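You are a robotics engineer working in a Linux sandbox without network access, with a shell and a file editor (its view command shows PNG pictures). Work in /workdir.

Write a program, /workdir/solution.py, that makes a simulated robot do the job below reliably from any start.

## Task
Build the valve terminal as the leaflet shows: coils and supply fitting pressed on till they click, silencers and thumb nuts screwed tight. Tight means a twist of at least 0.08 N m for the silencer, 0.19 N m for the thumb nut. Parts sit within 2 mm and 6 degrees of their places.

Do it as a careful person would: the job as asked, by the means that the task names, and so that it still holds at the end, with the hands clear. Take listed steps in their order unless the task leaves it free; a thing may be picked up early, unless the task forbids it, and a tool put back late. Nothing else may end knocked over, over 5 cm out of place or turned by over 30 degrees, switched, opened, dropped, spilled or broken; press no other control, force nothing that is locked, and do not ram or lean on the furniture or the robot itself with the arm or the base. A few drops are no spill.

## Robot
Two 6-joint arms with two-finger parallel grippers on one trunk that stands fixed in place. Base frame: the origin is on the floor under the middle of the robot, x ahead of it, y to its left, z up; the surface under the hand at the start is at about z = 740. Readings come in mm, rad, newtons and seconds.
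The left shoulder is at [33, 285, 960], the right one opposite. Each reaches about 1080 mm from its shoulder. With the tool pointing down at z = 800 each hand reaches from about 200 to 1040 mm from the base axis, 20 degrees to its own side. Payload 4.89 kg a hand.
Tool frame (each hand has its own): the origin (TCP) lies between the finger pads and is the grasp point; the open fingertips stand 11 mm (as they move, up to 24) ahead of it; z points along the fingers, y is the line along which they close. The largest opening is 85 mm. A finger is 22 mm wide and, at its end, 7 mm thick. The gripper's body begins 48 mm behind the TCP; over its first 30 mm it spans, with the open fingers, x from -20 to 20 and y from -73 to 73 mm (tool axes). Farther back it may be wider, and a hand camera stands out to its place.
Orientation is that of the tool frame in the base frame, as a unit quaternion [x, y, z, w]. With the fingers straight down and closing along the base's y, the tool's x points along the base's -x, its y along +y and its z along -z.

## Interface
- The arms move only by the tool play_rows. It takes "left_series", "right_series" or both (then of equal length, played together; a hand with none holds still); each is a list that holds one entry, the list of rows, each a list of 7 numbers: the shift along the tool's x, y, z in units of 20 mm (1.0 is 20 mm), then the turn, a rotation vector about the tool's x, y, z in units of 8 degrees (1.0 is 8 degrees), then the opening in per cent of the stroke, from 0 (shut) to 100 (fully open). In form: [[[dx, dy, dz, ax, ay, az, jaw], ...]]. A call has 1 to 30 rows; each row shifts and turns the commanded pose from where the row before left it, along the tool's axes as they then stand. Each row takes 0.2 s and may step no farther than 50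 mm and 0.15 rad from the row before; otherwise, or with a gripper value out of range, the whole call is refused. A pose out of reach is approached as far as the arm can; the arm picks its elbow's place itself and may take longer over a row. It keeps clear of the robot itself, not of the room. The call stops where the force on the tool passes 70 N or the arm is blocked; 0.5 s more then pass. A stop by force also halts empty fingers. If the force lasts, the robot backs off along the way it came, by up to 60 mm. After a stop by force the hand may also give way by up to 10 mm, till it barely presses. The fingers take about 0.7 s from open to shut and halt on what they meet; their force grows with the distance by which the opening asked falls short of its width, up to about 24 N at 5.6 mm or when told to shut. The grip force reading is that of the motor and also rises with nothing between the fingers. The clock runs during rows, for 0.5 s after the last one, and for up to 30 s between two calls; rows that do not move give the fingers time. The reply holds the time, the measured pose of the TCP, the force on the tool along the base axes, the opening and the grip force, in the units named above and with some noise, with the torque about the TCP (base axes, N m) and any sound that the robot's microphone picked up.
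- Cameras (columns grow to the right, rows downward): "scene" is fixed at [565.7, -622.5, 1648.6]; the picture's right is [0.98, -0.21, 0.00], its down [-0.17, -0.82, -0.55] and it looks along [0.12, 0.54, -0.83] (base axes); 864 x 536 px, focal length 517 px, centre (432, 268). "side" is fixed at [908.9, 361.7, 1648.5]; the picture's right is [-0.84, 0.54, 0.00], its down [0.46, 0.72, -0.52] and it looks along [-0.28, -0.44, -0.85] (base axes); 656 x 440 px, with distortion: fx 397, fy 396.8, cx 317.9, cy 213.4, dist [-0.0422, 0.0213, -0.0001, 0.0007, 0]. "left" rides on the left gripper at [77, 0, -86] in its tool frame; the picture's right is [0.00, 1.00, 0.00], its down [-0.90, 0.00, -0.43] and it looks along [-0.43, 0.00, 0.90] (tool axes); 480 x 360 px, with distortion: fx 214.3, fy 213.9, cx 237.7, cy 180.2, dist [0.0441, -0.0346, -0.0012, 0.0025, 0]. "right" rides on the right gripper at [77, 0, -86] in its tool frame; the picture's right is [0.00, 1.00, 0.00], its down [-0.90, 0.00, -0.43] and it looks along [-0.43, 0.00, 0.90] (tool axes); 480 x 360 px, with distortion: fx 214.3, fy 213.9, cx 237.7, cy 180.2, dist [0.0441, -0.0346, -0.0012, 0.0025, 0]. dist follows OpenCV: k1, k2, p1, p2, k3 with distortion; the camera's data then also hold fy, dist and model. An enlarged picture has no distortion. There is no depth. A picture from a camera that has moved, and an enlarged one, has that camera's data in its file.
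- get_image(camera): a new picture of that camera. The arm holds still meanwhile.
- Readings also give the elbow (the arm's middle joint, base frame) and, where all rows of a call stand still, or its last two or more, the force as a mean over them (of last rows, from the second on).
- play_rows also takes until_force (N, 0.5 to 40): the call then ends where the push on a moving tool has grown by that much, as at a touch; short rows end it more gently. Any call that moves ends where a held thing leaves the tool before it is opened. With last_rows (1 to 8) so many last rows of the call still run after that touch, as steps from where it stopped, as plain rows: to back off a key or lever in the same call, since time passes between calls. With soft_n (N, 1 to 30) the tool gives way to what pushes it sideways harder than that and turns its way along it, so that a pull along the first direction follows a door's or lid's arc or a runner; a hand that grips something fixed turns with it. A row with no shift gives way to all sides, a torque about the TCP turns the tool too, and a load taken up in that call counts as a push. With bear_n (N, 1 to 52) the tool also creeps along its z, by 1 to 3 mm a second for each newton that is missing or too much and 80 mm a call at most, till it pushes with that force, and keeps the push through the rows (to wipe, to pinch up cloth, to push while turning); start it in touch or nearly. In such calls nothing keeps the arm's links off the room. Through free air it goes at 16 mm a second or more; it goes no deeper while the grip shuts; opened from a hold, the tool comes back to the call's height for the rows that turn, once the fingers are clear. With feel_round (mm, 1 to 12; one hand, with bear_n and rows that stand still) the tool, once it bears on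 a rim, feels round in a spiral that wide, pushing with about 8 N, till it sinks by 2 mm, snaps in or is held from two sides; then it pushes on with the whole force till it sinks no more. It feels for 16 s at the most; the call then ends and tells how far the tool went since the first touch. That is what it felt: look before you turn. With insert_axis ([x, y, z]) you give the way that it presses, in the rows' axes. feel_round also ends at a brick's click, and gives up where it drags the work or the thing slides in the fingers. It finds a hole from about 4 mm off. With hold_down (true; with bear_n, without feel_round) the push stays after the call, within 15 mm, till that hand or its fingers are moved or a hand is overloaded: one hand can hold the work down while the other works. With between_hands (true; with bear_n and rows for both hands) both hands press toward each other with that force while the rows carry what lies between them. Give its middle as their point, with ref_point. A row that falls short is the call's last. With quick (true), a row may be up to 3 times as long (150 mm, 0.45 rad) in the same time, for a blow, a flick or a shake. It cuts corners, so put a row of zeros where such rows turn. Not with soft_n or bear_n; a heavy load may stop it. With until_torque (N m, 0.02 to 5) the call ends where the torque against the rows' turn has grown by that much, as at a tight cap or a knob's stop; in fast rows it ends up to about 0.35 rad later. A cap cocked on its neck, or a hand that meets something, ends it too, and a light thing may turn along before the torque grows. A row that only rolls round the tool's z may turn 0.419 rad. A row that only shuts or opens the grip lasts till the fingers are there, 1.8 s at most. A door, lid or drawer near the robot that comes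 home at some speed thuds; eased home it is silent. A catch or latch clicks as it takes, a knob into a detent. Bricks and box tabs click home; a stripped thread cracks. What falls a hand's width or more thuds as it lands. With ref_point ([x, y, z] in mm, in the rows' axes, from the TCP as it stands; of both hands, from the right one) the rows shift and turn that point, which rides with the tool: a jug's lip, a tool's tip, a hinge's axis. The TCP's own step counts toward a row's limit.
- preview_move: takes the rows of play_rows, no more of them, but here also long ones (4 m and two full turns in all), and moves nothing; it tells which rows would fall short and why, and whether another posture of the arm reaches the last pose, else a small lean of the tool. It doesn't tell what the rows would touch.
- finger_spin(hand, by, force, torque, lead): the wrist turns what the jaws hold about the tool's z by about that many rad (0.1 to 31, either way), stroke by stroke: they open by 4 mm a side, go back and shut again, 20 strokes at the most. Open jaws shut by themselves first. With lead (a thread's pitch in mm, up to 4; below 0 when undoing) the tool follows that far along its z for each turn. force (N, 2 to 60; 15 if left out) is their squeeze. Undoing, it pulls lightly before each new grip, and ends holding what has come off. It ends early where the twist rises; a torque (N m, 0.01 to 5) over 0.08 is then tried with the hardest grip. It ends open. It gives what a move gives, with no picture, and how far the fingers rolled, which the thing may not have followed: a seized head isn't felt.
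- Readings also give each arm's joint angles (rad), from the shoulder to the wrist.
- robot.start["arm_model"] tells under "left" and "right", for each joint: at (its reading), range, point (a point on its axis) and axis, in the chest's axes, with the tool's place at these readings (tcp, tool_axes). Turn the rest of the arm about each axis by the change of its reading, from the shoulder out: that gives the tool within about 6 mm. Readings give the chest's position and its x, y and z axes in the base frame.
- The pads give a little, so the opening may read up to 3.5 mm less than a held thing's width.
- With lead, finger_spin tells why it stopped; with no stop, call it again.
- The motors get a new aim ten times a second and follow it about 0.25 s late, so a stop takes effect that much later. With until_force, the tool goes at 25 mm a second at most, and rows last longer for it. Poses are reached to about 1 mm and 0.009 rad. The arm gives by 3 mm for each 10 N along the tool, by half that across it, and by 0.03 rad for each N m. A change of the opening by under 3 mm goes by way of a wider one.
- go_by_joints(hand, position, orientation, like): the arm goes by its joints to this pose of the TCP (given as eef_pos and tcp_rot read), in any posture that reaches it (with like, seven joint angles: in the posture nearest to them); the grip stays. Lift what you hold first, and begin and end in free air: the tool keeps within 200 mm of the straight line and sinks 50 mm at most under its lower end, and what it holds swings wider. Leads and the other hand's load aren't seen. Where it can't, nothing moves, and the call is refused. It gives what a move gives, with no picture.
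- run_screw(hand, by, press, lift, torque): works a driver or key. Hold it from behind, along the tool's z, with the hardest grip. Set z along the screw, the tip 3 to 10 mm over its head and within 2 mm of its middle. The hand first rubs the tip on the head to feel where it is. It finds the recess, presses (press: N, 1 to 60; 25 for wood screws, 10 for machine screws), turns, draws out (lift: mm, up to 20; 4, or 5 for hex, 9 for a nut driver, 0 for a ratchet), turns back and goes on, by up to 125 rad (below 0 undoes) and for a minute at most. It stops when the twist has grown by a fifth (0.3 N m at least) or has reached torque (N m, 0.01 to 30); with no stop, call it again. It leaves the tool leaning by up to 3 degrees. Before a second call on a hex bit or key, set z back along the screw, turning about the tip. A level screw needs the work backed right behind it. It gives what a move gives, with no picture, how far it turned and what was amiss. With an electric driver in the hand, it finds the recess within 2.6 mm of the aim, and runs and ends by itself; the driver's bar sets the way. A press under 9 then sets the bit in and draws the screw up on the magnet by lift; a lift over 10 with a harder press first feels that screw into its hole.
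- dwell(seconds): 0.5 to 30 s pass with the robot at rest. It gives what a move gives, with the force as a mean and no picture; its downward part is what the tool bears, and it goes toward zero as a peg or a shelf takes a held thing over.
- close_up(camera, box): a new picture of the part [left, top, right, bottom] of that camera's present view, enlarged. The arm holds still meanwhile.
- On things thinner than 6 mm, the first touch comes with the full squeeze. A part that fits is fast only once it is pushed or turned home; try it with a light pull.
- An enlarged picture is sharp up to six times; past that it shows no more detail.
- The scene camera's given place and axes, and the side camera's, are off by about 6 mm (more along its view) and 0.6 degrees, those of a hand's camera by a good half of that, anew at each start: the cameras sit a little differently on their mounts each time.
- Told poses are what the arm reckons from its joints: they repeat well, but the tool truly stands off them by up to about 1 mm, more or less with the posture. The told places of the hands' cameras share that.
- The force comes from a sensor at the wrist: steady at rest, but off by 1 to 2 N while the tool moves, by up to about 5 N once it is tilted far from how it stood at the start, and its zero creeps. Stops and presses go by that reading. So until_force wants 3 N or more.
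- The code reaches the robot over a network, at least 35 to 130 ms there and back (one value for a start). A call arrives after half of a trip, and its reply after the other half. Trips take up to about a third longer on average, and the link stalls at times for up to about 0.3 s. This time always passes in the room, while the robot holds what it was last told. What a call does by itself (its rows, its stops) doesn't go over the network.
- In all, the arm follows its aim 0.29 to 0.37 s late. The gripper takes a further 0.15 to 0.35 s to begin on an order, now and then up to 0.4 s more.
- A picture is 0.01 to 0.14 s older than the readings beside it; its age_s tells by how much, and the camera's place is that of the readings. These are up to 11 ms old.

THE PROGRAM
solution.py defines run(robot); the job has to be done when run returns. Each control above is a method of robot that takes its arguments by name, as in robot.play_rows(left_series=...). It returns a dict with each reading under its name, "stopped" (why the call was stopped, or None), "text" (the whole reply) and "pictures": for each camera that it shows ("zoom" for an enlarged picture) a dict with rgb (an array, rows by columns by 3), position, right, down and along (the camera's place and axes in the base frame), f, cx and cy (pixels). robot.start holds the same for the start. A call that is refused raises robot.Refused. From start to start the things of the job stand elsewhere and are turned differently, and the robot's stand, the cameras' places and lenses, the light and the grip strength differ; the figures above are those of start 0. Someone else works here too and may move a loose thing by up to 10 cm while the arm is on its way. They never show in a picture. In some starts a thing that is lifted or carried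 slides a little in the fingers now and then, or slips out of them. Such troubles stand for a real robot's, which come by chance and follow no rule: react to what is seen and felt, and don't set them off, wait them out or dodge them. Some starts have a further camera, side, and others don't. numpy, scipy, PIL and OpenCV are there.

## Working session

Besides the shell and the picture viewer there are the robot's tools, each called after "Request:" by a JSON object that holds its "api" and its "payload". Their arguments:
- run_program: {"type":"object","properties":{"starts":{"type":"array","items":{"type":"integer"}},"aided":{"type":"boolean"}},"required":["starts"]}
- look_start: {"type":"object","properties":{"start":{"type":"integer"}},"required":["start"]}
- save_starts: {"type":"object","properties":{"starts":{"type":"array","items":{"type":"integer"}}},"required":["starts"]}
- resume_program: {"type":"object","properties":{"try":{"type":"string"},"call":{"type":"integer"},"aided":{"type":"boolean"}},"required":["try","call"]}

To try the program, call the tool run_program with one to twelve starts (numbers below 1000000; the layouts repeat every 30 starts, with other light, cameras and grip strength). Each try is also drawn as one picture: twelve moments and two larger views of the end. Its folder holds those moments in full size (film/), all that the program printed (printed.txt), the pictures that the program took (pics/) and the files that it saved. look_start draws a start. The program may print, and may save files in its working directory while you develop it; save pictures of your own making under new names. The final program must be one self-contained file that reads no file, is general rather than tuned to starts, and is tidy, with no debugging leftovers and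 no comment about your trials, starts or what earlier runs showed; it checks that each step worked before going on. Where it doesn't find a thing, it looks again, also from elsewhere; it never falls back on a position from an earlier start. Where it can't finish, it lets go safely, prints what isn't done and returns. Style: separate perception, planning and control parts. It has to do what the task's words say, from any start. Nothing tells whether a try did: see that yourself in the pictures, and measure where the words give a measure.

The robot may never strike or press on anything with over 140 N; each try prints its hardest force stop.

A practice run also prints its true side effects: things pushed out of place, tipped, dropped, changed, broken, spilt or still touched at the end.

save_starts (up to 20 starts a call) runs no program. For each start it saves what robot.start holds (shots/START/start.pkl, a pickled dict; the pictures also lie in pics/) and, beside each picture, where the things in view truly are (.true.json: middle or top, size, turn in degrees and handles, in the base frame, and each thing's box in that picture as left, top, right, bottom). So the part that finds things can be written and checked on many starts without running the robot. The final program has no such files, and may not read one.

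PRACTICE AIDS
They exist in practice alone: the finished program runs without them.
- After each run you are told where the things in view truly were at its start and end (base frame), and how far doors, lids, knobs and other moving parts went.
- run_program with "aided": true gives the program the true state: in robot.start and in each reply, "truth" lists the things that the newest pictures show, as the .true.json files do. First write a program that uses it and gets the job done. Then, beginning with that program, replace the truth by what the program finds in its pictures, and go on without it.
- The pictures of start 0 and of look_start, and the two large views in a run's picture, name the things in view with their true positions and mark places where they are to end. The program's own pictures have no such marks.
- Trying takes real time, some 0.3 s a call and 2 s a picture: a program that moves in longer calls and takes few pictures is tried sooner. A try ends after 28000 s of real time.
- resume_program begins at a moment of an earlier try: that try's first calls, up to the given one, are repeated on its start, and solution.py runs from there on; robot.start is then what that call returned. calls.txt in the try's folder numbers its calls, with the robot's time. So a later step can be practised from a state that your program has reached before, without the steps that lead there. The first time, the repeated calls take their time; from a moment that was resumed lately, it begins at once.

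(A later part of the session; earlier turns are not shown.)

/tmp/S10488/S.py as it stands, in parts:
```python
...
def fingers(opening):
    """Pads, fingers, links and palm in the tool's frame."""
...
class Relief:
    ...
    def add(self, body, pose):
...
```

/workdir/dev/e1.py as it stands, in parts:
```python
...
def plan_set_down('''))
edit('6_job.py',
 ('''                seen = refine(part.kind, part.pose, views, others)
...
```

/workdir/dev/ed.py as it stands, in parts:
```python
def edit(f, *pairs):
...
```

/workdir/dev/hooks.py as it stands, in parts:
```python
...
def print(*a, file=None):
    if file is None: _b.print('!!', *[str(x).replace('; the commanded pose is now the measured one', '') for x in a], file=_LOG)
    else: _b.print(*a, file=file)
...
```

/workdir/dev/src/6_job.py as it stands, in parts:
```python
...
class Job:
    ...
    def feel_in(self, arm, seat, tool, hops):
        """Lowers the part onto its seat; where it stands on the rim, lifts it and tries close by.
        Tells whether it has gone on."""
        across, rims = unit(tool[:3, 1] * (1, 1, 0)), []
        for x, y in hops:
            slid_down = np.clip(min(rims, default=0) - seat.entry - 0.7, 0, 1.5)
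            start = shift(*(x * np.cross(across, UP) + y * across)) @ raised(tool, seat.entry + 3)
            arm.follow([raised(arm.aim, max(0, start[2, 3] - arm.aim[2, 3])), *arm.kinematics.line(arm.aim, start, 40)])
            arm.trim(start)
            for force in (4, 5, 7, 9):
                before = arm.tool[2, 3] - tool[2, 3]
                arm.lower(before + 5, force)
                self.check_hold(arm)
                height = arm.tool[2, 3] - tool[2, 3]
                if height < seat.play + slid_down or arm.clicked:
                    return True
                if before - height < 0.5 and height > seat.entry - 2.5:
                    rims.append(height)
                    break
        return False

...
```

```bash
cd /workdir/dev; cat lg.sh; W=210 ./lg.sh 023_start93 56 45 all; echo; W=210 ./lg.sh 023_start102 56 45 all
```

```text
#!/bin/bash
# lg.sh run call lines [all] : log from that attempt on
awk "/== call $2 /,0" /workdir/runs/$1/log.txt | { [ -n "$4" ] && cat || grep -E -v '^   #[0-9]+ [0-9]+s [lr] [0-9]+ '; } | sed "s/{'by'.*'torque'://; s/stopped: //; s/{'until_force': /{/; s/stopped in row/row/; s/ \+/ /g; s/hand didn.t get to its place//" | cut -c1-${W:-150} | head -$3; echo
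== call 56 built 0 sim 95s real 143s cpu 24s
 #57 118s l 13 [ 448.6 518.4 1051. ] F [-0.3 -0.8 0.3] Tz 0.03 w 85.3 
 #58 122s r 12 [ 698.6 -491.2 830.8] F [ 0. -0.2 -0.3] Tz -0.01 w 45.2 
look d1 supply fitting[ 699. -491. 753.]t0s0.76 moved [ -0.1 0.5 -0. 0. -0. -64.9] True
pick supply fitting right final w 14 28.0 lean 0 cost 1 
 #60 124s r 4 [ 699. -491. 814.2] F [ 0.5 -0.1 0.2] Tz 0.0 w 28.1 
 #61 126s r 5 {8} [ 699.9 -491.6 802.2] F [ 0.3 -0.2 0.2] Tz -0.01 w 28.1 
 #62 128s r 2 [ 698.8 -491.1 801.3] F [ 0.2 -0.6 0.1] Tz 0.02 w 28.1 
 #63 130s r 10 {5} [ 699.3 -491.2 776.9] F [ 0.1 -0.4 0.4] Tz -0.01 w 28.1 
 #64 132s r 1 [ 699.1 -491.3 775.8] F [ 0.3 -0.2 0.4] Tz 0.0 w 14.0 
 #65 134s r 4 {25} [ 698.6 -490.9 805.9] F [ 0. -0.4 -0.7] Tz -0.02 w 14.0 
 #66 139s r 19 [755.5 31.3 867.9] F [ 0.3 -0.8 -0.5] Tz 0.0 w 14.0 
 #67 142s r 14 {8} [756.1 30.9 817.1] F [ 0.4 -0.2 -0.3] Tz -0.01 w 14.0 
hold d2 [-1.5 -0.1 -0.1 0.3 -0.8 3.1] True 0.86
base d3 [ 0.6 -0.1 -0. -0. -0. 0.1] 0.8
 #70 144s r 3 [756.4 31.2 810. ] F [ 0.4 -0.1 -0.3] Tz -0.01 w 14.0 
 #71 146s r 2 [755.8 30.2 809.8] F [ 0.5 0.2 -0.2] Tz -0.01 w 13.5 
 #72 147s r 10 {4} [755.7 30.3 805.6] F [ 0.3 -0.2 0.9] Tz 0.01 w 13.5 row 6: FORCE
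 #73 149s r 8 {5} [755.6 30.6 805.2] F [0.5 1.1 0.1] Tz -0.01 w 13.5 row 4: FORCE
 #74 150s r 3 [756.4 29.1 810.7] F [ 0.5 0.1 -0.8] Tz -0.01 w 13.5 
 #75 151s r 2 [756.3 28.9 809.5] F [ 0.2 -0.2 0. ] Tz 0.01 w 13.5 
 #76 153s r 10 {4} [755.4 29.6 805.7] F [ 0.7 -0.2 1. ] Tz 0.0 w 13.5 row 6: FORCE
 #77 155s r 8 {5} [755.4 29.6 805.7] F [ 0.6 -0.1 0.9] Tz 0.0 w 13.5 row 4: FORCE
 #78 156s r 3 [756.6 31.8 809.6] F [ 0. -0.1 -0.8] Tz -0.01 w 13.5 
 #79 157s r 2 [756.6 31.8 809.6] F [ 0.5 -0.5 -0.7] Tz -0.01 w 13.5 
 #80 160s r 10 {4} [756.2 31.6 799.1] F [-1.5 -0.6 -1.2] Tz 0.04 w 13.5 heard: snap / row 10: FORCE
in supply fitting True [ 0. 1. -0.9] calls 11
 #81 161s r 1 [757.3 31.4 800. ] F [ 0.7 -0.4 -0.4] Tz -0.02 w 17.7 
 #82 163s r 5 [756.7 31.5 849.8] F [ 0.1 -0.3 -0.8] Tz -0.03 w 17.7 
base d4 [-0. 0. -0. -0. 0.1 -0. ] 0.89
confirm d5 supply fitting [ -0.4 -2.3 4.7 0. -0.1 -18.3] 0.74
!! Trouble: the supply fitting isn't in its place
 #85 166s r 5 {25} [756.6 31.6 890.2] F [ 0.1 -0.1 -0.9] Tz -0.02 w 17.7 
 #86 172s r 22 [764.8 22.9 926. ] F [ 0.2 0. -0.2] Tz -0.01 w 84.8 
 #88 177s r 18 [763.8 40.6 925.8] F [ 0. -0.8 -0.5] Tz 0.0 w 84.8 
review d6 [757. 32.] 2 1s supply fitting[756. 31. 776.]t0s0.76
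== call 89 built 0 sim 177s real 201s cpu 28s
 #90 182s r 7 [755.9 30.9 855.4] F [0.4 0. 0.4] Tz 0.0 w 44.7 
look d7 supply fitting[756. 31. 777.]t0s0.75 moved [-0.1 -0.4 0.6 0. -0. 54.7] True
pick supply fitting right final w 14 28.0 lean 0 cost 2 
 #92 185s r 4 [755.8 31.1 849.1] F [ 0.4 -0.2 0.1] Tz 0.0 w 28.1 
 #93 187s r 7 {8} [755.8 31.1 826.3] F [0.9 0.1 0.3] Tz 0.0 w 28.1 
 #94 188s r 2 [755.7 31.4 825.5] F [0.1 0.2 0. ] Tz -0.01 w 28.1 
 #95 191s r 10 {5} [756.1 31.1 800.8] F [ 0.1 -0.4 0.2] Tz 0.0 w 28.1 
 #96 192s r 1 [755.8 31.2 800.8] F [-1. 0. 0.1] Tz 0.01 w 14.0 


== call 56 built 0 sim 92s real 181s cpu 27s
 #57 117s l 11 [ 451.3 519.8 1050.9] F [-0.1 -0.3 0.8] Tz 0.01 w 85.1 
 #58 122s r 20 [ 957.9 -134.6 832.2] F [1.2 0.3 0.6] Tz -0.02 w 45.2 
look d1 supply fitting[ 963. -134. 753.]t0s0.81 moved [ 0.3 0.2 0. -0. -0. 24.4] True
pick supply fitting right final w 14 28.0 lean 20 cost 16 
 #60 126s r 5 [ 958.7 -133.8 815.1] F [1.1 0.4 0.8] Tz -0.01 w 28.5 
 #61 127s r 5 {8} [ 957.7 -134. 802.1] F [0.7 0.3 0.6] Tz -0.01 w 28.1 
 #62 130s r 10 {5} [ 958.2 -134. 777.9] F [1. 0.5 1. ] Tz -0.02 w 28.5 
 #63 132s r 1 [ 958.2 -134. 777.9] F [0.8 0.4 0.9] Tz -0.01 w 14.1 
 #64 134s r 4 {25} [ 958.1 -134.1 807.8] F [1. 0.8 0.6] Tz -0.04 w 14.1 
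 #65 137s r 14 [801.6 179.7 868. ] F [1.4 0.1 1.1] Tz 0.01 w 14.1 
 #66 141s r 14 {8} [802. 179.5 817.9] F [1.2 0.2 0.8] Tz 0.01 w 14.1 
hold d2 [-0.1 0.1 -0. -0. -0. 0.3] True 0.62
base d3 [-0.1 0.3 -0. -0. 0.1 0.2] 0.9
 #69 143s r 3 [801.4 180.5 811.7] F [0.5 0.4 0.8] Tz -0.02 w 14.1 
 #70 144s r 2 [803.1 179.7 810.7] F [1. 0.4 0.7] Tz -0.02 w 14.1 
 #71 145s r 2 [801.6 180.3 810.7] F [1. 0.2 0.6] Tz 0.01 w 14.1 
 #72 147s r 10 {4} [801.6 180.1 801.1] F [ 2.2 0.6 -0.4] Tz 0.03 w 14.1 heard: snap / row 9: FORCE
in supply fitting True [-0.4 -0. 0.3] calls 4
 #73 148s r 1 [801.5 180.1 802.3] F [1. 0.5 0.9] Tz -0.02 w 18.2 
 #74 150s r 5 [801.7 180.1 851.6] F [1.2 0.5 0.7] Tz -0.01 w 18.2 
base d4 [ 0.3 0.1 0.1 -0. 0. 0.2] 0.9
confirm d5 supply fitting [ -4.8 -1. 5.4 0. -0. -54.7] 0.61
!! Trouble: the supply fitting isn't in its place
 #77 153s r 5 {25} [801.6 180.4 891.9] F [1. 0. 1.] Tz 0.0 w 18.2 
 #78 158s r 23 [ 451. -520. 1053.] F [-0.1 0. -0.1] Tz -0.02 w 18.2 
 #79 162s l 16 [807.8 171. 923.7] F [-0.1 -0.2 1. ] Tz 0.0 w 85.1 
 #81 167s l 18 [809. 189.1 927. ] F [-0.1 -0.4 0.4] Tz -0.01 w 85.1 
review d6 [802. 180.] 2 1s supply fitting[806. 182. 776.]t0s0.74
== call 82 built 0 sim 167s real 233s cpu 31s
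 #83 171s l 6 [806.3 181.9 855. ] F [-0.5 0. 1.3] Tz 0.0 w 45.2 
look d7 supply fitting[806. 182. 776.]t0s0.60 moved [ 0.3 0.1 -0. 0. 0. 38.6] True
pick supply fitting left final w 14 28.0 lean 0 cost 2 
 #85 173s l 4 [806.7 182.1 860.1] F [-1.5 0.1 0. ] Tz 0.0 w 28.5 
 #86 176s l 10 {8} [805.7 183.4 825.3] F [-0.5 0.3 1.5] Tz 0.01 w 28.5 
 #87 177s l 2 [806.1 181.3 824.7] F [-0.1 -0.8 0.9] Tz 0.0 w 28.5 
 #88 178s l 2 [806.3 182.3 824.4] F [-0.7 0.1 0.6] Tz 0.01 w 28.5 
 #89 181s l 10 {5} [806.3 182.4 800.1] F [ 0.3 -0.5 1.1] Tz 0.01 w 28.5 
 #90 182s l 1 [806.3 182.4 800. ] F [ 0.5 -0.6 0.6] Tz 0.0 w 14.1 
 #91 184s l 11 {8} [806.3 182.4 800. ] F [0.7 0. 0.7] Tz 0.0 w 14.1 row 6: FORCE
 #92 186s l 11 {14} [806.3 182.4 799.9] F [0. 0.2 2. ] Tz -0.03 w 14.1 row 9: FORCE
 #93 188s l 1 [806.3 182.4 799.9] F [ 0. -0.3 0.7] Tz 0.01 w 18.2 
 #94 189s l 5 [806.5 182.4 849.4] F [-0.1 -0.4 0.5] Tz 0.01 w 18.6 
 #95 191s l 1 [806.4 182.6 850. ] F [ 0.2 -0.3 1.1] Tz 0.01 w 0.0 
 #96 192s l 2 [806.1 182.1 825.7] F [-0.6 -0.6 1.8] Tz 0.01 w 0.0 
```

```bash
cd /workdir/dev; W=210 ./lg.sh 023_start105 73 30; W=130 ./lg.sh 023_start105 73 130 all | grep FORCE | cut -c1-100 | head -50; W=210 ./lg.sh 023_start108 56 150 | grep -E "stray|review|relay|survey"
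```

```text
== call 73 built 1 sim 146s real 209s cpu 28s
look d6 silencer[ 882. -151. 761.]t0s0.69 moved [-1.6 0.4 0.6 0. 2. 25.8] True
pick silencer right final w 16 30.0 lean 0 cost 0 
hold d7 [ 0.6 0.2 0. 0. -0. 0. ] True 0.32
base d8 [-0. -0.2 0.2 -0.1 0. 0. ] 0.89
in silencer False [-1. -0.6 5.7] calls 23
hold d9 [ 0.7 0. 0. -0. -0. -0. ] True 0.3
base d10 [ 0. -0.2 0.1 -0.1 0. 0. ] 0.89
in silencer False [1. 0.7 7.5] calls 79
!! Trouble: the silencer didn't go onto its seat
hold d11 [ 0. 0. 7.2 -0.7 1.2 0. ] False 0.58
review d12 [802. 33.] 2 1s
== call 204 built 1 sim 340s real 362s cpu 34s
look d13 silencer[717. 104. 761.]t0s0.63 moved [-0.4 -0.1 -0. 0. 0. 4.7] True
pick silencer right final w 16 30.0 lean 0 cost 1 
hold d14 [-0.3 -0. 0. -0. 0. -0. ] True 0.35
base d15 [ 0.1 -0.3 0.1 -0.1 0. -0. ] 0.89
in silencer True [-0.8 -0.2 4.2] calls 2
 #220 434s r finger_spin 0.135, 'lead': 1.0} [799.7 31.6 810.9] F [ 0.3 -0.2 0.6] Tz 0.0 w 24.3 fingers rolled: 16.057 / strokes: 6
 #226 461s r finger_spin 0.135, 'lead': 1.0} [799.7 31.7 811.4] F [ 0.2 -0.4 0. ] Tz -0.02 w 24.3 fingers rolled: 0.332 / strokes: 2 / the twist at the wrist rose to the torque asked for
 #229 476s r finger_spin 0.135, 'lead': 1.0} [799.8 31.6 811.4] F [ 0. -0.4 -0.1] Tz -0.03 w 23.6 fingers rolled: 0.0 / strokes: 2 / the twist at the wrist rose to the torque asked for
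base d16 [-0.1 -0.2 0. -0.1 0.1 -0. ] 0.91
confirm d17 silencer [ -0.2 0.1 -0. 0. -0. -12.4] 0.65
== call 233 built 2 sim 480s real 451s cpu 39s
look d18 silencer[ 904. -112. 761.]t0s0.63 moved [ 0.7 -0.4 -0. 0. -0. 27.5] True
pick silencer right final w 16 30.0 lean 0 cost 4 
hold d19 [-0.1 0. 0. 0. 0. -0. ] True 0.34
base d20 [0.1 0. 0.1 0. 0. 0.1] 0.84
in silencer True [-0.6 -0.3 3.7] calls 4
 #250 573s r finger_spin 0.135, 'lead': 1.0} [ 799.7 -242.2 812.2] F [ 0.1 -0.6 -0.1] Tz 0.01 w 24.3 fingers rolled: 15.882 / strokes: 6

 #88 179s r 11 {4} [799.9 31.2 818.1] F [-0.6 -0.3 0.5] Tz 0.0 w 15.6 row 4: FORCE
 #89 181s r 9 {5} [798.8 31.3 815.2] F [0.2 0.5 1. ] Tz 0.02 w 15.6 row 4: FORCE
 #90 182s r 7 {7} [798.9 31.3 815.2] F [-3.2 1.7 1.8] Tz 0.01 w 15.6 row 3: FORCE
 #93 186s r 10 {4} [799. 31.1 815.3] F [0.8 0.3 0.7] Tz 0.01 w 15.6 row 5: FORCE
 #94 187s r 7 {5} [799. 31.1 815.4] F [0.7 0.1 0.8] Tz -0.01 w 15.6 row 4: FORCE
 #98 193s r 10 {4} [801.5 32.5 819.7] F [0.4 0. 0.4] Tz 0.02 w 15.6 row 4: FORCE
 #101 196s r 11 {4} [800.9 30.4 819.3] F [0.1 0.1 0. ] Tz 0.0 w 15.6 row 4: FORCE
 #102 198s r 10 {5} [800.9 30.5 819.3] F [0.4 0.3 0.5] Tz 0.01 w 15.6 row 4: FORCE
 #107 204s r 11 {4} [799.2 32.5 818.5] F [ 0.2 -0.4 0.2] Tz -0.02 w 15.6 row 4: FORCE
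 #108 206s r 10 {5} [799.3 31.3 815.6] F [-2.4 -2.2 1.2] Tz 0.01 w 15.6 row 4: FORCE
 #109 207s r 8 {7} [799.3 31.3 815.6] F [-1.6 -2.7 1. ] Tz 0.01 w 15.6 row 5: FORCE
 #118 218s r 11 {4} [801. 32.3 820.8] F [-0.2 -0.2 1.6] Tz 0.0 w 15.6 row 4: FORCE
 #122 223s r 11 {4} [799.1 31. 816.9] F [-2.1 -2.8 1.9] Tz 0.01 w 15.6 row 4: FORCE
 #123 224s r 9 {5} [799.1 31. 816.9] F [-2.1 -2.5 2.2] Tz 0.02 w 15.6 row 4: FORCE
 #127 230s r 11 {4} [802.2 33.3 818.5] F [-1. -0.6 0.1] Tz 0.01 w 15.6 row 4: FORCE
 #128 231s r 10 {5} [802.1 33.3 818.2] F [-0.5 -0.2 0.1] Tz 0.0 w 15.6 row 4: FORCE
 #133 237s r 11 {4} [801.9 31.8 820.5] F [-0.4 0.5 1.1] Tz 0.0 w 15.6 row 3: FORCE
 #138 243s r 11 {4} [801.7 33.3 818. ] F [ 3.5 -0.5 -3.7] Tz 0.0 w 15.6 row 3: FORCE
 #139 245s r 9 {5} [801.7 33.2 817.4] F [ 3. -1.2 1.2] Tz 0.02 w 15.6 row 5: FORCE
 #140 246s r 9 {7} [801.7 33.2 817.4] F [ 2.9 -1.1 0.9] Tz 0.02 w 15.6 row 5: FORCE
 #145 253s r 9 {4} [799.9 31.5 817. ] F [-2.5 1.7 0.9] Tz 0.02 w 15.6 row 4: FORCE
 #149 258s r 10 {4} [799.2 32.2 817.3] F [ 0.8 -0.7 0.6] Tz 0.02 w 15.6 row 5: FORCE
 #150 259s r 9 {5} [799.3 32.1 817.3] F [ 0.5 -0.5 0.8] Tz 0.01 w 15.6 row 4: FORCE
 #155 266s r 11 {4} [803. 32.2 821.2] F [0.2 0.1 0.9] Tz 0.01 w 15.2 row 4: FORCE
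 #158 270s r 10 {4} [800.4 32.2 817. ] F [-0.9 -3.7 1.7] Tz 0.01 w 15.6 row 4: FORCE
 #159 271s r 9 {5} [800.5 32.2 817. ] F [-1.2 -3.7 1.3] Tz 0.0 w 15.6 row 3: FORCE
 #163 276s r 10 {4} [799.2 31.3 817.3] F [0.8 0.1 0.3] Tz -0.01 w 15.6 row 5: FORCE
 #164 278s r 9 {5} [799.3 31.3 817.3] F [0.6 0.1 0.3] Tz 0.02 w 15.6 row 4: FORCE
 #167 282s r 10 {4} [803.5 33.7 818.8] F [-4.4 -1.8 0.8] Tz 0.03 w 15.6 row 4: FORCE
 #168 283s r 10 {5} [803.3 33.6 818.1] F [-4.9 -1.8 1.7] Tz 0.0 w 15.6 row 3: FORCE
 #169 285s r 9 {7} [804.6 34.1 817.5] F [-0.3 -0.5 0.3] Tz -0.02 w 15.6 row 5: FORCE
 #170 286s r 9 {9} [804.9 34.7 817.3] F [-0.7 -0.2 0.4] Tz 0.0 w 15.6 row 6: FORCE
 #175 293s r 11 {4} [799.4 29.8 821.2] F [ 0. -0.2 0.5] Tz -0.01 w 15.6 row 3: FORCE
 #180 299s r 11 {4} [798.5 32.4 821.2] F [ 0. -0.6 0.3] Tz -0.02 w 15.6 row 4: FORCE
 #185 305s r 11 {4} [801.7 32.6 817.2] F [-2.5 1. 0.3] Tz 0.0 w 15.6 row 4: FORCE
 #186 306s r 9 {5} [801.7 32.7 817.2] F [-2.5 1.4 0.7] Tz -0.02 w 15.6 row 2: FORCE
 #191 313s r 11 {4} [802. 32.9 817.4] F [-2.9 -2.7 1. ] Tz 0.0 w 15.6 row 4: FORCE
 #192 314s r 9 {5} [802. 32.9 817.4] F [-3. -2.7 1.3] Tz 0.02 w 15.6 row 4: FORCE
 #198 327s r 17 {4} [718.6 105.6 791.4] F [0.8 0.1 0.8] Tz 0.01 w 15.6 row 15: FORCE
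```

```bash
cd /workdir/dev; cat > e.py <<'EOF'
from ed import edit
edit('6_job.py',
('''        Tells whether it has gone on."""
        across, rims''', '''        A rim that is met too high shows that the part has slid down in the fingers. Tells whether it has gone on."""
        across, rims'''),
('min(rims, default=0)', 'min(sorted(rims)[-2:], default=0)'))
EOF
python e.py; cat src/1_geometry.py src/4a_reach.py; awk 'length>120{print FILENAME":"FNR": "$0}' src/*.py; cat src/*.py > all.py; python - <<'EOF'
import ast,re
s=open('/workdir/dev/all.py').read(); t=ast.parse(s)
names=set()
for n in ast.walk(t):
    if isinstance(n,(ast.FunctionDef,ast.ClassDef)): names.add(n.name)
    if isinstance(n,ast.Name) and isinstance(n.ctx,ast.Store): names.add(n.id)
    if isinstance(n,ast.Attribute) and isinstance(n.ctx,ast.Store): names.add(n.attr)
    if isinstance(n,ast.alias): names.add(n.asname or n.name)
    if isinstance(n,ast.FunctionDef):
        used={m.id for m in ast.walk(n) if isinstance(m,ast.Name) and isinstance(m.ctx,ast.Load)}
        for a in n.args.args:
            if a.arg not in used and a.arg!='self': print('unused arg',n.name,a.arg)
        for m in ast.walk(n):
            if isinstance(m,ast.Name) and isinstance(m.ctx,ast.Store) and m.id not in used and m.id!='_': print('unused local',n.name,m.id)
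print([n for n in names if len(re.findall(r'\b'+re.escape(n)+r'\b',s))<2])
EOF
```

```text
"""Builds the valve terminal with two arms and their hand cameras.

The file has six parts:
  GEOMETRY    poses as 4 x 4 matrices, in mm
  SHAPES      the parts, the bench and the gripper as boxes and cylinders
  PERCEPTION  finds those shapes in pictures by their edges and colours
  PLANNING    reach, clearance, grasps, regrasps and viewpoints
  CONTROL     moves of one arm, guarded by force
  JOB         the steps of the leaflet, each with its check
"""
import copy
import itertools
import re
from collections import Counter, namedtuple
from dataclasses import dataclass, field
from functools import cached_property, lru_cache, partial

import cv2
import numpy as np
from scipy.optimize import least_squares
from scipy.spatial.transform import Rotation

# ======================================================================
# GEOMETRY
# ======================================================================

UP = np.array([0.0, 0.0, 1.0])


def shift(x=0.0, y=0.0, z=0.0):
    pose = np.eye(4)
    pose[:3, 3] = x, y, z
    return pose


def turn(axis, degrees):
    i, j = {"x": (1, 2), "y": (2, 0), "z": (0, 1)}[axis]
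    c, s = np.cos(np.radians(degrees)), np.sin(np.radians(degrees))
    pose = np.eye(4)
    pose[i, i], pose[i, j], pose[j, i], pose[j, j] = c, -s, s, c
    return pose


def make_pose(position, axes):
    pose = np.eye(4)
    pose[:3, :3], pose[:3, 3] = axes, position
    return pose


def inverse(pose):
    return make_pose(-pose[:3, :3].T @ pose[:3, 3], pose[:3, :3].T)


def apply(pose, points):
    return np.asarray(points, float) @ pose[:3, :3].T + pose[:3, 3]


def moved(pose, step):
    """The pose shifted by step[:3] and turned about its own origin by the rotation vector step[3:]."""
    step = np.asarray(step, float)
    return make_pose(pose[:3, 3] + step[:3], cv2.Rodrigues(step[3:].copy())[0] @ pose[:3, :3])


def step_between(start, end):
    """The step for which moved(start, step) is end."""
    rotation = Rotation.from_matrix(end[:3, :3] @ start[:3, :3].T)
    return np.concatenate([end[:3, 3] - start[:3, 3], rotation.as_rotvec()])


def norm(vectors):
    return np.sqrt(np.sum(np.square(vectors), axis=-1))


def unit(vectors):
    return vectors / np.maximum(norm(vectors), 1e-12)[..., None]


def angle_between(a, b):
    return np.degrees(np.arccos(np.clip(unit(a) @ unit(b), -1, 1)))


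def heading(vector):
    return np.degrees(np.arctan2(vector[1], vector[0]))


def tilt(pose):
    return angle_between(pose[:3, 2], UP)


def raised(pose, height):
    return shift(0, 0, height) @ pose


def swing(a, b, pivot=(0, 0, 0)):
    """The shortest turn about the pivot that takes direction a to direction b."""
    rotation = np.radians(angle_between(a, b)) * unit(np.cross(a, b))
    return moved(shift(*pivot), [0, 0, 0, *rotation]) @ inverse(shift(*pivot))


def wrapped(degrees):
    return (degrees + 180) % 360 - 180


def grid(*ranges):
    return np.stack(np.meshgrid(*ranges, indexing="ij"), -1).reshape(-1, len(ranges)).astype(float)


def pointing_down(yaw=0.0, pitch=0.0):
    """A tool that points down, with its camera facing along yaw, and is tipped that way by pitch."""
    return turn("z", yaw) @ turn("y", 180 - pitch)


# ======================================================================
# PLANNING
# ======================================================================

Posture = namedtuple("Posture", "wrist forward sideways forearm_end stretch roll")


class Kinematics:
    """One arm with its elbow up: where its wrist is for a pose of the tool, and whether it reaches it."""

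    def __init__(self, start, hand):
        model = start["arm_model"][hand]
        points, axes = np.array(model["point"]), np.array(model["axis"])
        self.base = np.array(start["chest position"]) + points[0]
        self.hand_length = (np.array(model["tcp"]) - points[5]) @ model["tool_axes"][2]
        self.wrist_length = abs((points[6] - points[5]) @ axes[5])
        self.offset = (points[5] - points[0]) @ axes[1]
        self.length = sum(norm(np.cross(points[b] - points[a], axes[1])) for a, b in ((1, 3), (3, 4)))
        self.roll_limit = np.degrees(model["range"][6][1])

    def posture(self, tool):
        wrist = tool[:3, 3] - self.hand_length * tool[:3, 2]
        out = wrist - self.base
        bearing = np.arctan2(out[1], out[0]) - np.arcsin(np.clip(self.offset / norm(out[:2]), -1, 1))
        c, s, (x, y, z) = np.cos(bearing), np.sin(bearing), tool[:3, 2]
        sideways, forward = np.array([-s, c, 0]), unit(np.array([-z * c, -z * s, x * c + y * s]))
        end = wrist - self.wrist_length * forward - self.offset * sideways
        roll = np.degrees(np.arctan2(forward @ tool[:3, 1], -forward @ tool[:3, 0]))
        return Posture(wrist, forward, sideways, end, norm(end - self.base), roll)

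    def spare(self, tool):
        """How many mm of reach are left at that pose; below zero if it can't be reached."""
        posture = self.posture(tool)
        at_trunk = norm((posture.forearm_end - self.base)[:2]) < 190 or norm(posture.forearm_end[:2]) < 350
        if at_trunk or abs(posture.roll) > self.roll_limit - 8 or abs(posture.sideways @ tool[:3, 2]) > 0.88:
            return -1.0
        return self.length - 3 - posture.stretch

    def pulled_in(self, tool):
        """The pose, moved level toward the shoulder as far as reach demands."""
        posture = self.posture(tool)
        out = posture.forearm_end - self.base
        excess = norm(out[:2]) - np.sqrt((self.length - 2) ** 2 - out[2] ** 2)
        return shift(*(-max(0.0, excess) * unit(out[:2]))) @ tool

    def between(self, start, end, share):
        """A pose on the straight way, with the wrist rolling through the range that it has."""
        z = unit((1 - share) * start[:3, 2] + share * end[:3, 2])
        tool = make_pose((1 - share) * start[:3, 3] + share * end[:3, 3], np.c_[z, z, z])
        forward = self.posture(tool).forward
        tool[:3, :3] = np.c_[-forward, np.cross(forward, z), z]
        return tool @ turn("z", (1 - share) * self.posture(start).roll + share * self.posture(end).roll)

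    def line(self, start, end, stride, degrees=7.0):
        """Poses from start to end, at most stride mm and so many degrees apart."""
        a, b = self.posture(start), self.posture(end)
        lean = angle_between(start[:3, 2], end[:3, 2])
        twist = b.roll - a.roll - wrapped(heading(b.sideways) - heading(a.sideways))
        count = int(max(norm(end[:3, 3] - start[:3, 3]) / stride, np.hypot(lean, twist) / degrees)) + 1
        return [self.between(start, end, (i + 1) / count) for i in range(count - 1)] + [end]


src/3a_fit.py:28:     cream = ramp(warm, 0.02, 0.06) * ramp(warm, 0.42, 0.3) * ramp((g - b) / scale, 0.015, 0.045) * ramp(light, 0.15, 0.3)
src/3a_fit.py:32:     return np.stack([metal, white, black, dim, green, blue, red, gold, cream, plain * ramp(light, 0.1, 0.25), np.ones_like(r)])
src/3c_find.py:153:     showing = [view for view in views if view.camera is spot.view.camera and view.shows(spot.point[None], border=-10)[0]]
src/3c_find.py:335:         point = view.at_height(pixel, 10 + max(BENCH_Z, view.eye[2] + ray[0, 2] * first_hits(view.eye, ray, things)[0][0]))
src/4b_plan.py:26:             self.maps[margin] = cv2.dilate(self.maps[0], disc(margin) if margin < 10 else np.ones((2 * margin + 1,) * 2))
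src/4b_plan.py:47:         self.fixed = [Placed(MANIFOLD, manifold), *(Placed(body, self.bench) for body in (RACKS, MARKINGS, NEXT_STATION))]
src/6_job.py:37:             [Seat(VALVES[paint], shift(VALVE_X, y, 5), PIN_TOP - 5, 2.2, 31) for paint, y in zip(valve_order, STATIONS)],
src/6_job.py:106:                 if self.visit(arm, apply(manifold, (0, y * arm.side, 0)), 250, (yaw + more_yaw) * arm.side, slant, aside):
src/6_job.py:275:         spots = [(spot, cost) for spot, cost in relay_spots(part, goal, self.finished(relief), self.arms, self.world.bench)
src/6_job.py:278:         return plan_relay(part, spots, relief, self.arms, lambda there: plan_direct(there, goal, later, self.arms, seat.lean))
['run', 'BLOCK_TOP']
```

```bash
cd /workdir/dev; cat src/2a_body.py; sed '/^def fit(/,$d' src/3a_fit.py
```

```text
# ======================================================================
# SHAPES
# ======================================================================

# A SHADED solid may look just like the bench. A VAGUE one hides things and takes up room,
# but its edges aren't looked for.
METAL, WHITE, BLACK, DIM, GREEN, BLUE, RED, GOLD, CREAM, SHADED, BACKGROUND, VAGUE = range(12)

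Solid = namedtuple("Solid", "low high round paint")
Outline = namedtuple("Outline", "points sideways behind ahead")
Placed = namedtuple("Placed", "body pose")


def box(x, y, z, paint):
    """A box from a range along each axis; a single number r stands for (-r, r)."""
    low, high = zip(*[r if isinstance(r, tuple) else (-r, r) for r in (x, y, z)])
    return Solid(low, high, False, paint)


def cylinder(x, y, radius, z, paint):
    return Solid((x - radius, y - radius, z[0]), (x + radius, y + radius, z[1]), True, paint)


def on_top(z, layer=1):
    """The z range of a flat mark on a face at that height."""
    return z - 0.2, z + 0.01 * layer


def bevelled(solid, bevel):
    """Three boxes whose joint outline is that of the box with bevelled edges."""
    insets = bevel * (1 - np.eye(3))
    return [Solid(solid.low + inset, solid.high - inset, False, solid.paint) for inset in insets]


def spaced(start, end, spacing):
    count = max(1, round(abs(end - start) / spacing))
    return start + (end - start) * (np.arange(count) + 0.5) / count


class Body:
    """A rigid thing made of boxes and of cylinders along its z. Its edges are looked for at points spacing mm
    apart, but at no more than per_edge points each."""

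    def __init__(self, solids, spacing=2.0, per_edge=60):
        self.solids, self.spacing, self.per_edge = solids, spacing, per_edge
        self.low = np.array([s.low for s in solids], float)
        self.high = np.array([s.high for s in solids], float)
        self.round = np.array([s.round for s in solids])
        self.paint = np.array([s.paint for s in solids])
        self.middles, self.halves = (self.low + self.high) / 2, (self.high - self.low) / 2
        self.corners = grid(*zip(self.low.min(0), self.high.max(0)))
        self.middle = self.corners.mean(0)
        self.radius = norm(self.corners[0] - self.middle)

    @cached_property
    def edges(self):
        """Points on all edges and rims, with the direction of the edge at each."""
        points, directions = [], []
        for low, high, middle, half, is_round in zip(self.low, self.high, self.middles, self.halves, self.round):
            levels = [high[2]] if half[2] < 0.15 else [low[2], high[2]]
            if is_round:
                angles = spaced(0, 2 * np.pi, min(self.spacing / half[0], 0.4))
                for z in levels:
                    points.append(np.c_[middle[:2] + half[0] * np.c_[np.cos(angles), np.sin(angles)], z + 0 * angles])
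                    directions.append(np.c_[-np.sin(angles), np.cos(angles), 0 * angles])
                continue
            for axis in np.flatnonzero(half > 0.6):
                ranges = [(low[0], high[0]), (low[1], high[1]), levels]
                ranges[axis] = spaced(low[axis], high[axis], max(self.spacing, 2 * half[axis] / self.per_edge))
                points.append(grid(*ranges))
                directions.append(np.tile(np.eye(3)[axis], (len(points[-1]), 1)))
        return np.concatenate(points), np.concatenate(directions)

    @cached_property
    def skin(self):
        """Points all over the surface, for clearance checks."""
        points = []
        for low, high, middle, half, is_round in zip(self.low, self.high, self.middles, self.halves, self.round):
            if half[2] < 0.15:
                continue
            ranges = [np.linspace(a, b, 2 + int((b - a) / max(4, self.spacing))) for a, b in zip(low, high)]
            if is_round:
                angle, z = grid(spaced(0, 2 * np.pi, min(max(3, self.spacing) / half[0], 0.8)), ranges[2]).T
                points.append(np.c_[middle[:2] + half[0] * np.c_[np.cos(angle), np.sin(angle)], z])
            else:
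                block = grid(*ranges)
                points.append(block[(np.abs(block - middle) > half - 1e-6).any(1)])
        points = np.concatenate(points)
        return points[np.unique(np.round(points / 0.7), axis=0, return_index=True)[1]]

    def distance(self, points):
        """How far each point lies outside the body; below zero inside."""
        offset = np.abs(points[:, None] - self.middles)
        beyond = offset - self.halves
        beyond[:, self.round, 0] = norm(offset[:, self.round, :2]) - self.halves[self.round, 0]
        beyond[:, self.round, 1] = -np.inf
        return (norm(np.maximum(beyond, 0)) + np.minimum(beyond.max(2), 0)).min(1)

    def cast(self, eye, rays, shrink=0.0):
        """For each ray from the eye: the distance to the first solid, its paint and the face that is hit."""
        slopes = 1 / np.where(np.abs(rays) < 1e-9, 1e-9, rays)
        centre = (self.middles - eye).T[:, None] * slopes.T[:, :, None]
        span = (self.halves - shrink).T[:, None] * np.abs(slopes).T[:, :, None]
        if self.round.any():
            axes, flat = self.middles[self.round, :2] - eye[:2], rays[:, :2]
            length = np.maximum(np.sum(flat ** 2, 1), 1e-12)[:, None]
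            nearest = flat @ axes.T / length
            square = nearest ** 2 - (np.sum(axes ** 2, 1) - (self.halves[self.round, 0] - shrink) ** 2) / length
            centre[0][:, self.round], span[0][:, self.round] = nearest, np.sign(square) * np.sqrt(np.abs(square))
        entries = centre - span
        depth = entries.max(0)
        depth[(depth > (centre + span).min(0)) | (depth < 0)] = np.inf
        rows, first = np.arange(len(rays)), depth.argmin(1)
        depth = depth[rows, first]
        return depth, np.where(np.isfinite(depth), self.paint[first], BACKGROUND), entries[:, rows, first].argmax(0)

    def flanks(self, eye):
        """Points on the lines along which the cylinders turn away from the eye."""
        points = [np.empty((0, 3))]
        for middle, half in zip(self.middles[self.round], self.halves[self.round]):
            toward = eye[:2] - middle[:2]
            if half[2] > 0.6 and norm(toward) > 1.5 * half[0]:
                angles = np.arctan2(toward[1], toward[0]) + np.arccos(half[0] / norm(toward)) * np.array([-1, 1])
                steep = max(0.2, norm(toward) / norm(eye - middle))
                heights = middle[2] + spaced(-half[2], half[2], min(self.spacing, 2) / steep)
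                angle, z = grid(angles, heights).T
                points.append(np.c_[middle[:2] + half[0] * np.c_[np.cos(angle), np.sin(angle)], z])
        return np.concatenate(points)

    def outline(self, eye):
        """The edge points that show from the eye, with the paint on either side of them."""
        flanks = self.flanks(eye)
        points = np.concatenate([self.edges[0], flanks])
        directions = np.concatenate([self.edges[1], np.tile(UP, (len(flanks), 1))])
        seen = self.cast(eye, unit(points - eye), 0.04)[0] > norm(points - eye) - 0.3
        points = points[seen]
        sideways = unit(np.cross(points - eye, directions[seen]))
        beside = np.concatenate([points - 0.12 * sideways, points + 0.12 * sideways])
        depth, paint, face = (a.reshape(2, -1) for a in self.cast(eye, unit(beside - eye)))
        stepped = (face[0] != face[1]) | (np.abs(np.diff(np.minimum(depth, 1e6), axis=0)[0]) > 4)
        shows = (paint[0] != paint[1]) | (stepped & ~np.isin(paint[0], (BLACK, DIM, CREAM, SHADED, BACKGROUND)))
        shows &= (paint != VAGUE).all(0)
        return Outline(points[shows], sideways[shows], paint[0, shows], paint[1, shows])


def joined(things):
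    """Things that stand square to the first of them, as one body."""
    first, solids = things[0], []
    for body, pose in things:
        offset = apply(inverse(first.pose), pose[:3, 3])
        solids += [solid._replace(low=solid.low + offset, high=solid.high + offset) for solid in body.solids]
    return Placed(Body(solids, first.body.spacing), first.pose)


# ======================================================================
# PERCEPTION
# ======================================================================

Matches = namedtuple("Matches", "points normals pixels strength weight scale")

CAMERA_MOUNT = make_pose((77, 0, -86), (turn("y", -25.46) @ turn("z", 90))[:3, :3])

# How far a fit may move a pose: along x, y, z in mm and about them in rad.
FLAT = (30, 30, 0.05, 0.0005, 0.0005, 1)
FREE = (30, 30, 8, 0.3, 0.3, 1)


def ramp(values, zero, one):
    return np.clip((values - zero) / (one - zero), 0, 1)


def likeness(colours):
    """How well each colour, given relative to the bench's grey, suits each paint (first axis)."""
    r, g, b = np.moveaxis(colours, -1, 0)
    light = (r + g + b) / 3
    scale = light + 0.15
    green = ramp((g - np.maximum(r, b)) / scale, 0.04, 0.13)
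    blue = ramp((b - r) / scale, 0.22, 0.42) * ramp((b - g) / scale, 0.03, 0.12)
    red = ramp((r - g) / scale, 0.2, 0.4) * ramp((g - b) / (np.abs(r - b) + 0.02), 0.42, 0.25)
    gold = ramp((g - b) / scale, 0.2, 0.36) * ramp((r - g) / scale, 0.0, 0.08)
    warm = (r - b) / scale
    cream = ramp(warm, 0.02, 0.06) * ramp(warm, 0.42, 0.3) * ramp((g - b) / scale, 0.015, 0.045) * ramp(light, 0.15, 0.3)
    plain = ramp((np.maximum(np.maximum(r, g), b) - np.minimum(np.minimum(r, g), b)) / scale, 0.45, 0.25)
    metal, white = plain * ramp(light, 0.2, 0.45), plain * ramp(light, 0.45, 0.7)
    black, dim = plain * ramp(light, 0.68, 0.48), ramp(light, 1.5, 0.6)
    return np.stack([metal, white, black, dim, green, blue, red, gold, cream, plain * ramp(light, 0.1, 0.25), np.ones_like(r)])


def agreement(like, behind, ahead):
    """How well an edge's sides suit their paints; like(paints, side) is the likeness on side -1 or 1."""
    result = 1.0
    for own, other, side in ((behind, ahead, -1), (ahead, behind, 1)):
        marked = ((own == BACKGROUND) & ~np.isin(other, (METAL, WHITE, DIM, SHADED)))[:, None]
        value = like(np.where(marked[:, 0], other, own), side)
        result = result * np.where(marked, 1 - 0.7 * value, 0.1 + 0.9 * value)
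    return result


def first_hits(eye, rays, things, shrink=0.0):
    """For each ray from the eye: the distance to the first of the things, and its paint there."""
    depth, paint = np.full(len(rays), np.inf), np.full(len(rays), BACKGROUND)
    for body, pose in things:
        toward = apply(pose, body.middle) - eye
        near = toward @ toward - (rays @ toward) ** 2 < body.radius ** 2
        if near.any():
            hit, hit_paint, _ = body.cast(apply(inverse(pose), eye), rays[near] @ pose[:3, :3], shrink)
            paint[near] = np.where(hit < depth[near], hit_paint, paint[near])
            depth[near] = np.minimum(hit, depth[near])
    return depth, paint


class View:
    """A picture without distortion from a hand's camera."""

    def __init__(self, picture, tool, opening, camera):
        self.rgb, self.f = picture["rgb"], picture["f"]
        self.centre = np.array([picture["cx"], picture["cy"]]) - 0.5
        self.size = np.array(self.rgb.shape[1::-1])
        self.tool, self.opening, self.camera = tool, opening, camera

    @property
    def pose(self):
        return self.tool @ self.camera.mount

    @property
    def eye(self):
        return self.pose[:3, 3]

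    @cached_property
    def grey(self):
        """The colour that the bench has in this picture."""
        light = (self.rgb[::4, ::4] / self.camera.tint).min(2)
        lit = light[(light > 0.6 * self.camera.level) & (light < 1.3 * self.camera.level)]
        level = np.median(lit) if lit.size > 0.05 * light.size else self.camera.level
        return np.float32(self.camera.tint * level)

    @property
    def colours(self):
        return view_colours(self)

    def from_the_hand(self):
        """The same picture, with the tool's frame in place of the base frame."""
        view = copy.copy(self)
        view.tool = np.eye(4)
        return view

    def project(self, points):
        local = apply(inverse(self.pose), points)
        return local[..., :2] / np.maximum(local[..., 2:], 1) * self.f + self.centre

    def at_height(self, pixels, z):
        """The points at height z that the pixels show."""
        flat = (np.atleast_2d(pixels) - self.centre) / self.f
        rays = np.c_[flat, np.ones(len(flat))] @ self.pose[:3, :3].T
        return self.eye + rays * ((z - self.eye[2]) / np.minimum(rays[:, 2:], -0.05))

    def shows(self, points, others=(), border=3):
        """Which points lie in the picture, hidden neither by the fingers nor by the other things."""
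        pixels = self.project(points)
        seen = ((pixels > border) & (pixels < self.size - 1 - border)).all(1)
        rays, things = points[seen] - self.eye, [Placed(fingers(round(self.opening, 1)), self.tool), *others]
        seen[seen] = first_hits(self.eye, unit(rays), things, -0.5)[0] > norm(rays) - 2.5
        return seen


@lru_cache(maxsize=48)
def view_colours(view):
    return cv2.GaussianBlur(np.float32(view.rgb) / view.grey, (0, 0), 0.7)


def edge_strength(contrast):
    return contrast ** 2 / (contrast ** 2 + 0.045 ** 2)


def match_edges(view, outline, pose, reach):
    """Looks up to reach mm to both sides of each outline point for the edge that belongs to it."""
    points = apply(pose, outline.points)
    pixels = view.project(points)
    along = np.cross(outline.sideways @ pose[:3, :3].T, unit(points - view.eye))
    tangents = unit(view.project(points + 0.1 * along) - pixels)
    normals = tangents[:, ::-1] * (-1, 1)
    scale = view.f / norm(points.mean(0) - view.eye)
    span = max(2.5, reach * scale)
    offsets = np.arange(-int(span) - 3, int(span) + 4)
    across = pixels[:, None] + normals[:, None] * offsets[:, None]
    profile = np.mean([cv2.remap(view.colours, np.float32(across + t * tangents[:, None]), None, cv2.INTER_LINEAR,
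                                 borderMode=cv2.BORDER_REPLICATE)
                       for t in np.array([-1, 0, 1]) * min(2.0, 0.5 * scale)], axis=0)
    contrast = norm(profile[:, 2:] - profile[:, :-2]) / np.sqrt(3)
    before, here, after = contrast[:, :-2], contrast[:, 1:-1], contrast[:, 2:]
    likes, rows = likeness(profile), np.arange(len(points))
    suits = agreement(lambda paints, side: likes[paints, rows, 2 + 2 * side:len(offsets) - 2 + 2 * side],
                      outline.behind, outline.ahead)
    strength = edge_strength(here) * suits * ((here >= before) & (here > after))
    best = np.argmax(strength * here ** 0.3 * np.exp(-(offsets[2:-2] / span) ** 2), axis=1)
    a, b, c = before[rows, best], here[rows, best], after[rows, best]
    found = offsets[2:-2][best] + np.clip((a - c) / np.minimum(2 * (a - 2 * b + c), -1e-6), -0.5, 0.5)
    faint = (outline.behind == outline.ahead) | (np.minimum(outline.behind, outline.ahead) == SHADED)
    weight = np.where(faint, 0.1, 1)
    return Matches(outline.points, normals, pixels + normals * found[:, None], strength[rows, best], weight, scale)


def visible_outline(view, body, pose, others=()):
    outline = body.outline(apply(inverse(pose), view.eye))
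    seen = view.shows(apply(pose, outline.points), others)
    return Outline(*(a[seen] for a in outline))


def misfit(view, matches, pose):
    """The distances in pixels between the outline's points and their edges."""
    return np.sum((view.project(apply(pose, matches.points)) - matches.pixels) * matches.normals, axis=1)


def on_edge(view, matches, pose):
    """From 0 to 1 for each of the outline's points: whether it lies on a clear edge."""
    return matches.strength * ramp(np.abs(misfit(view, matches, pose)) / (0.8 + 0.25 * matches.scale), 2, 1)
```

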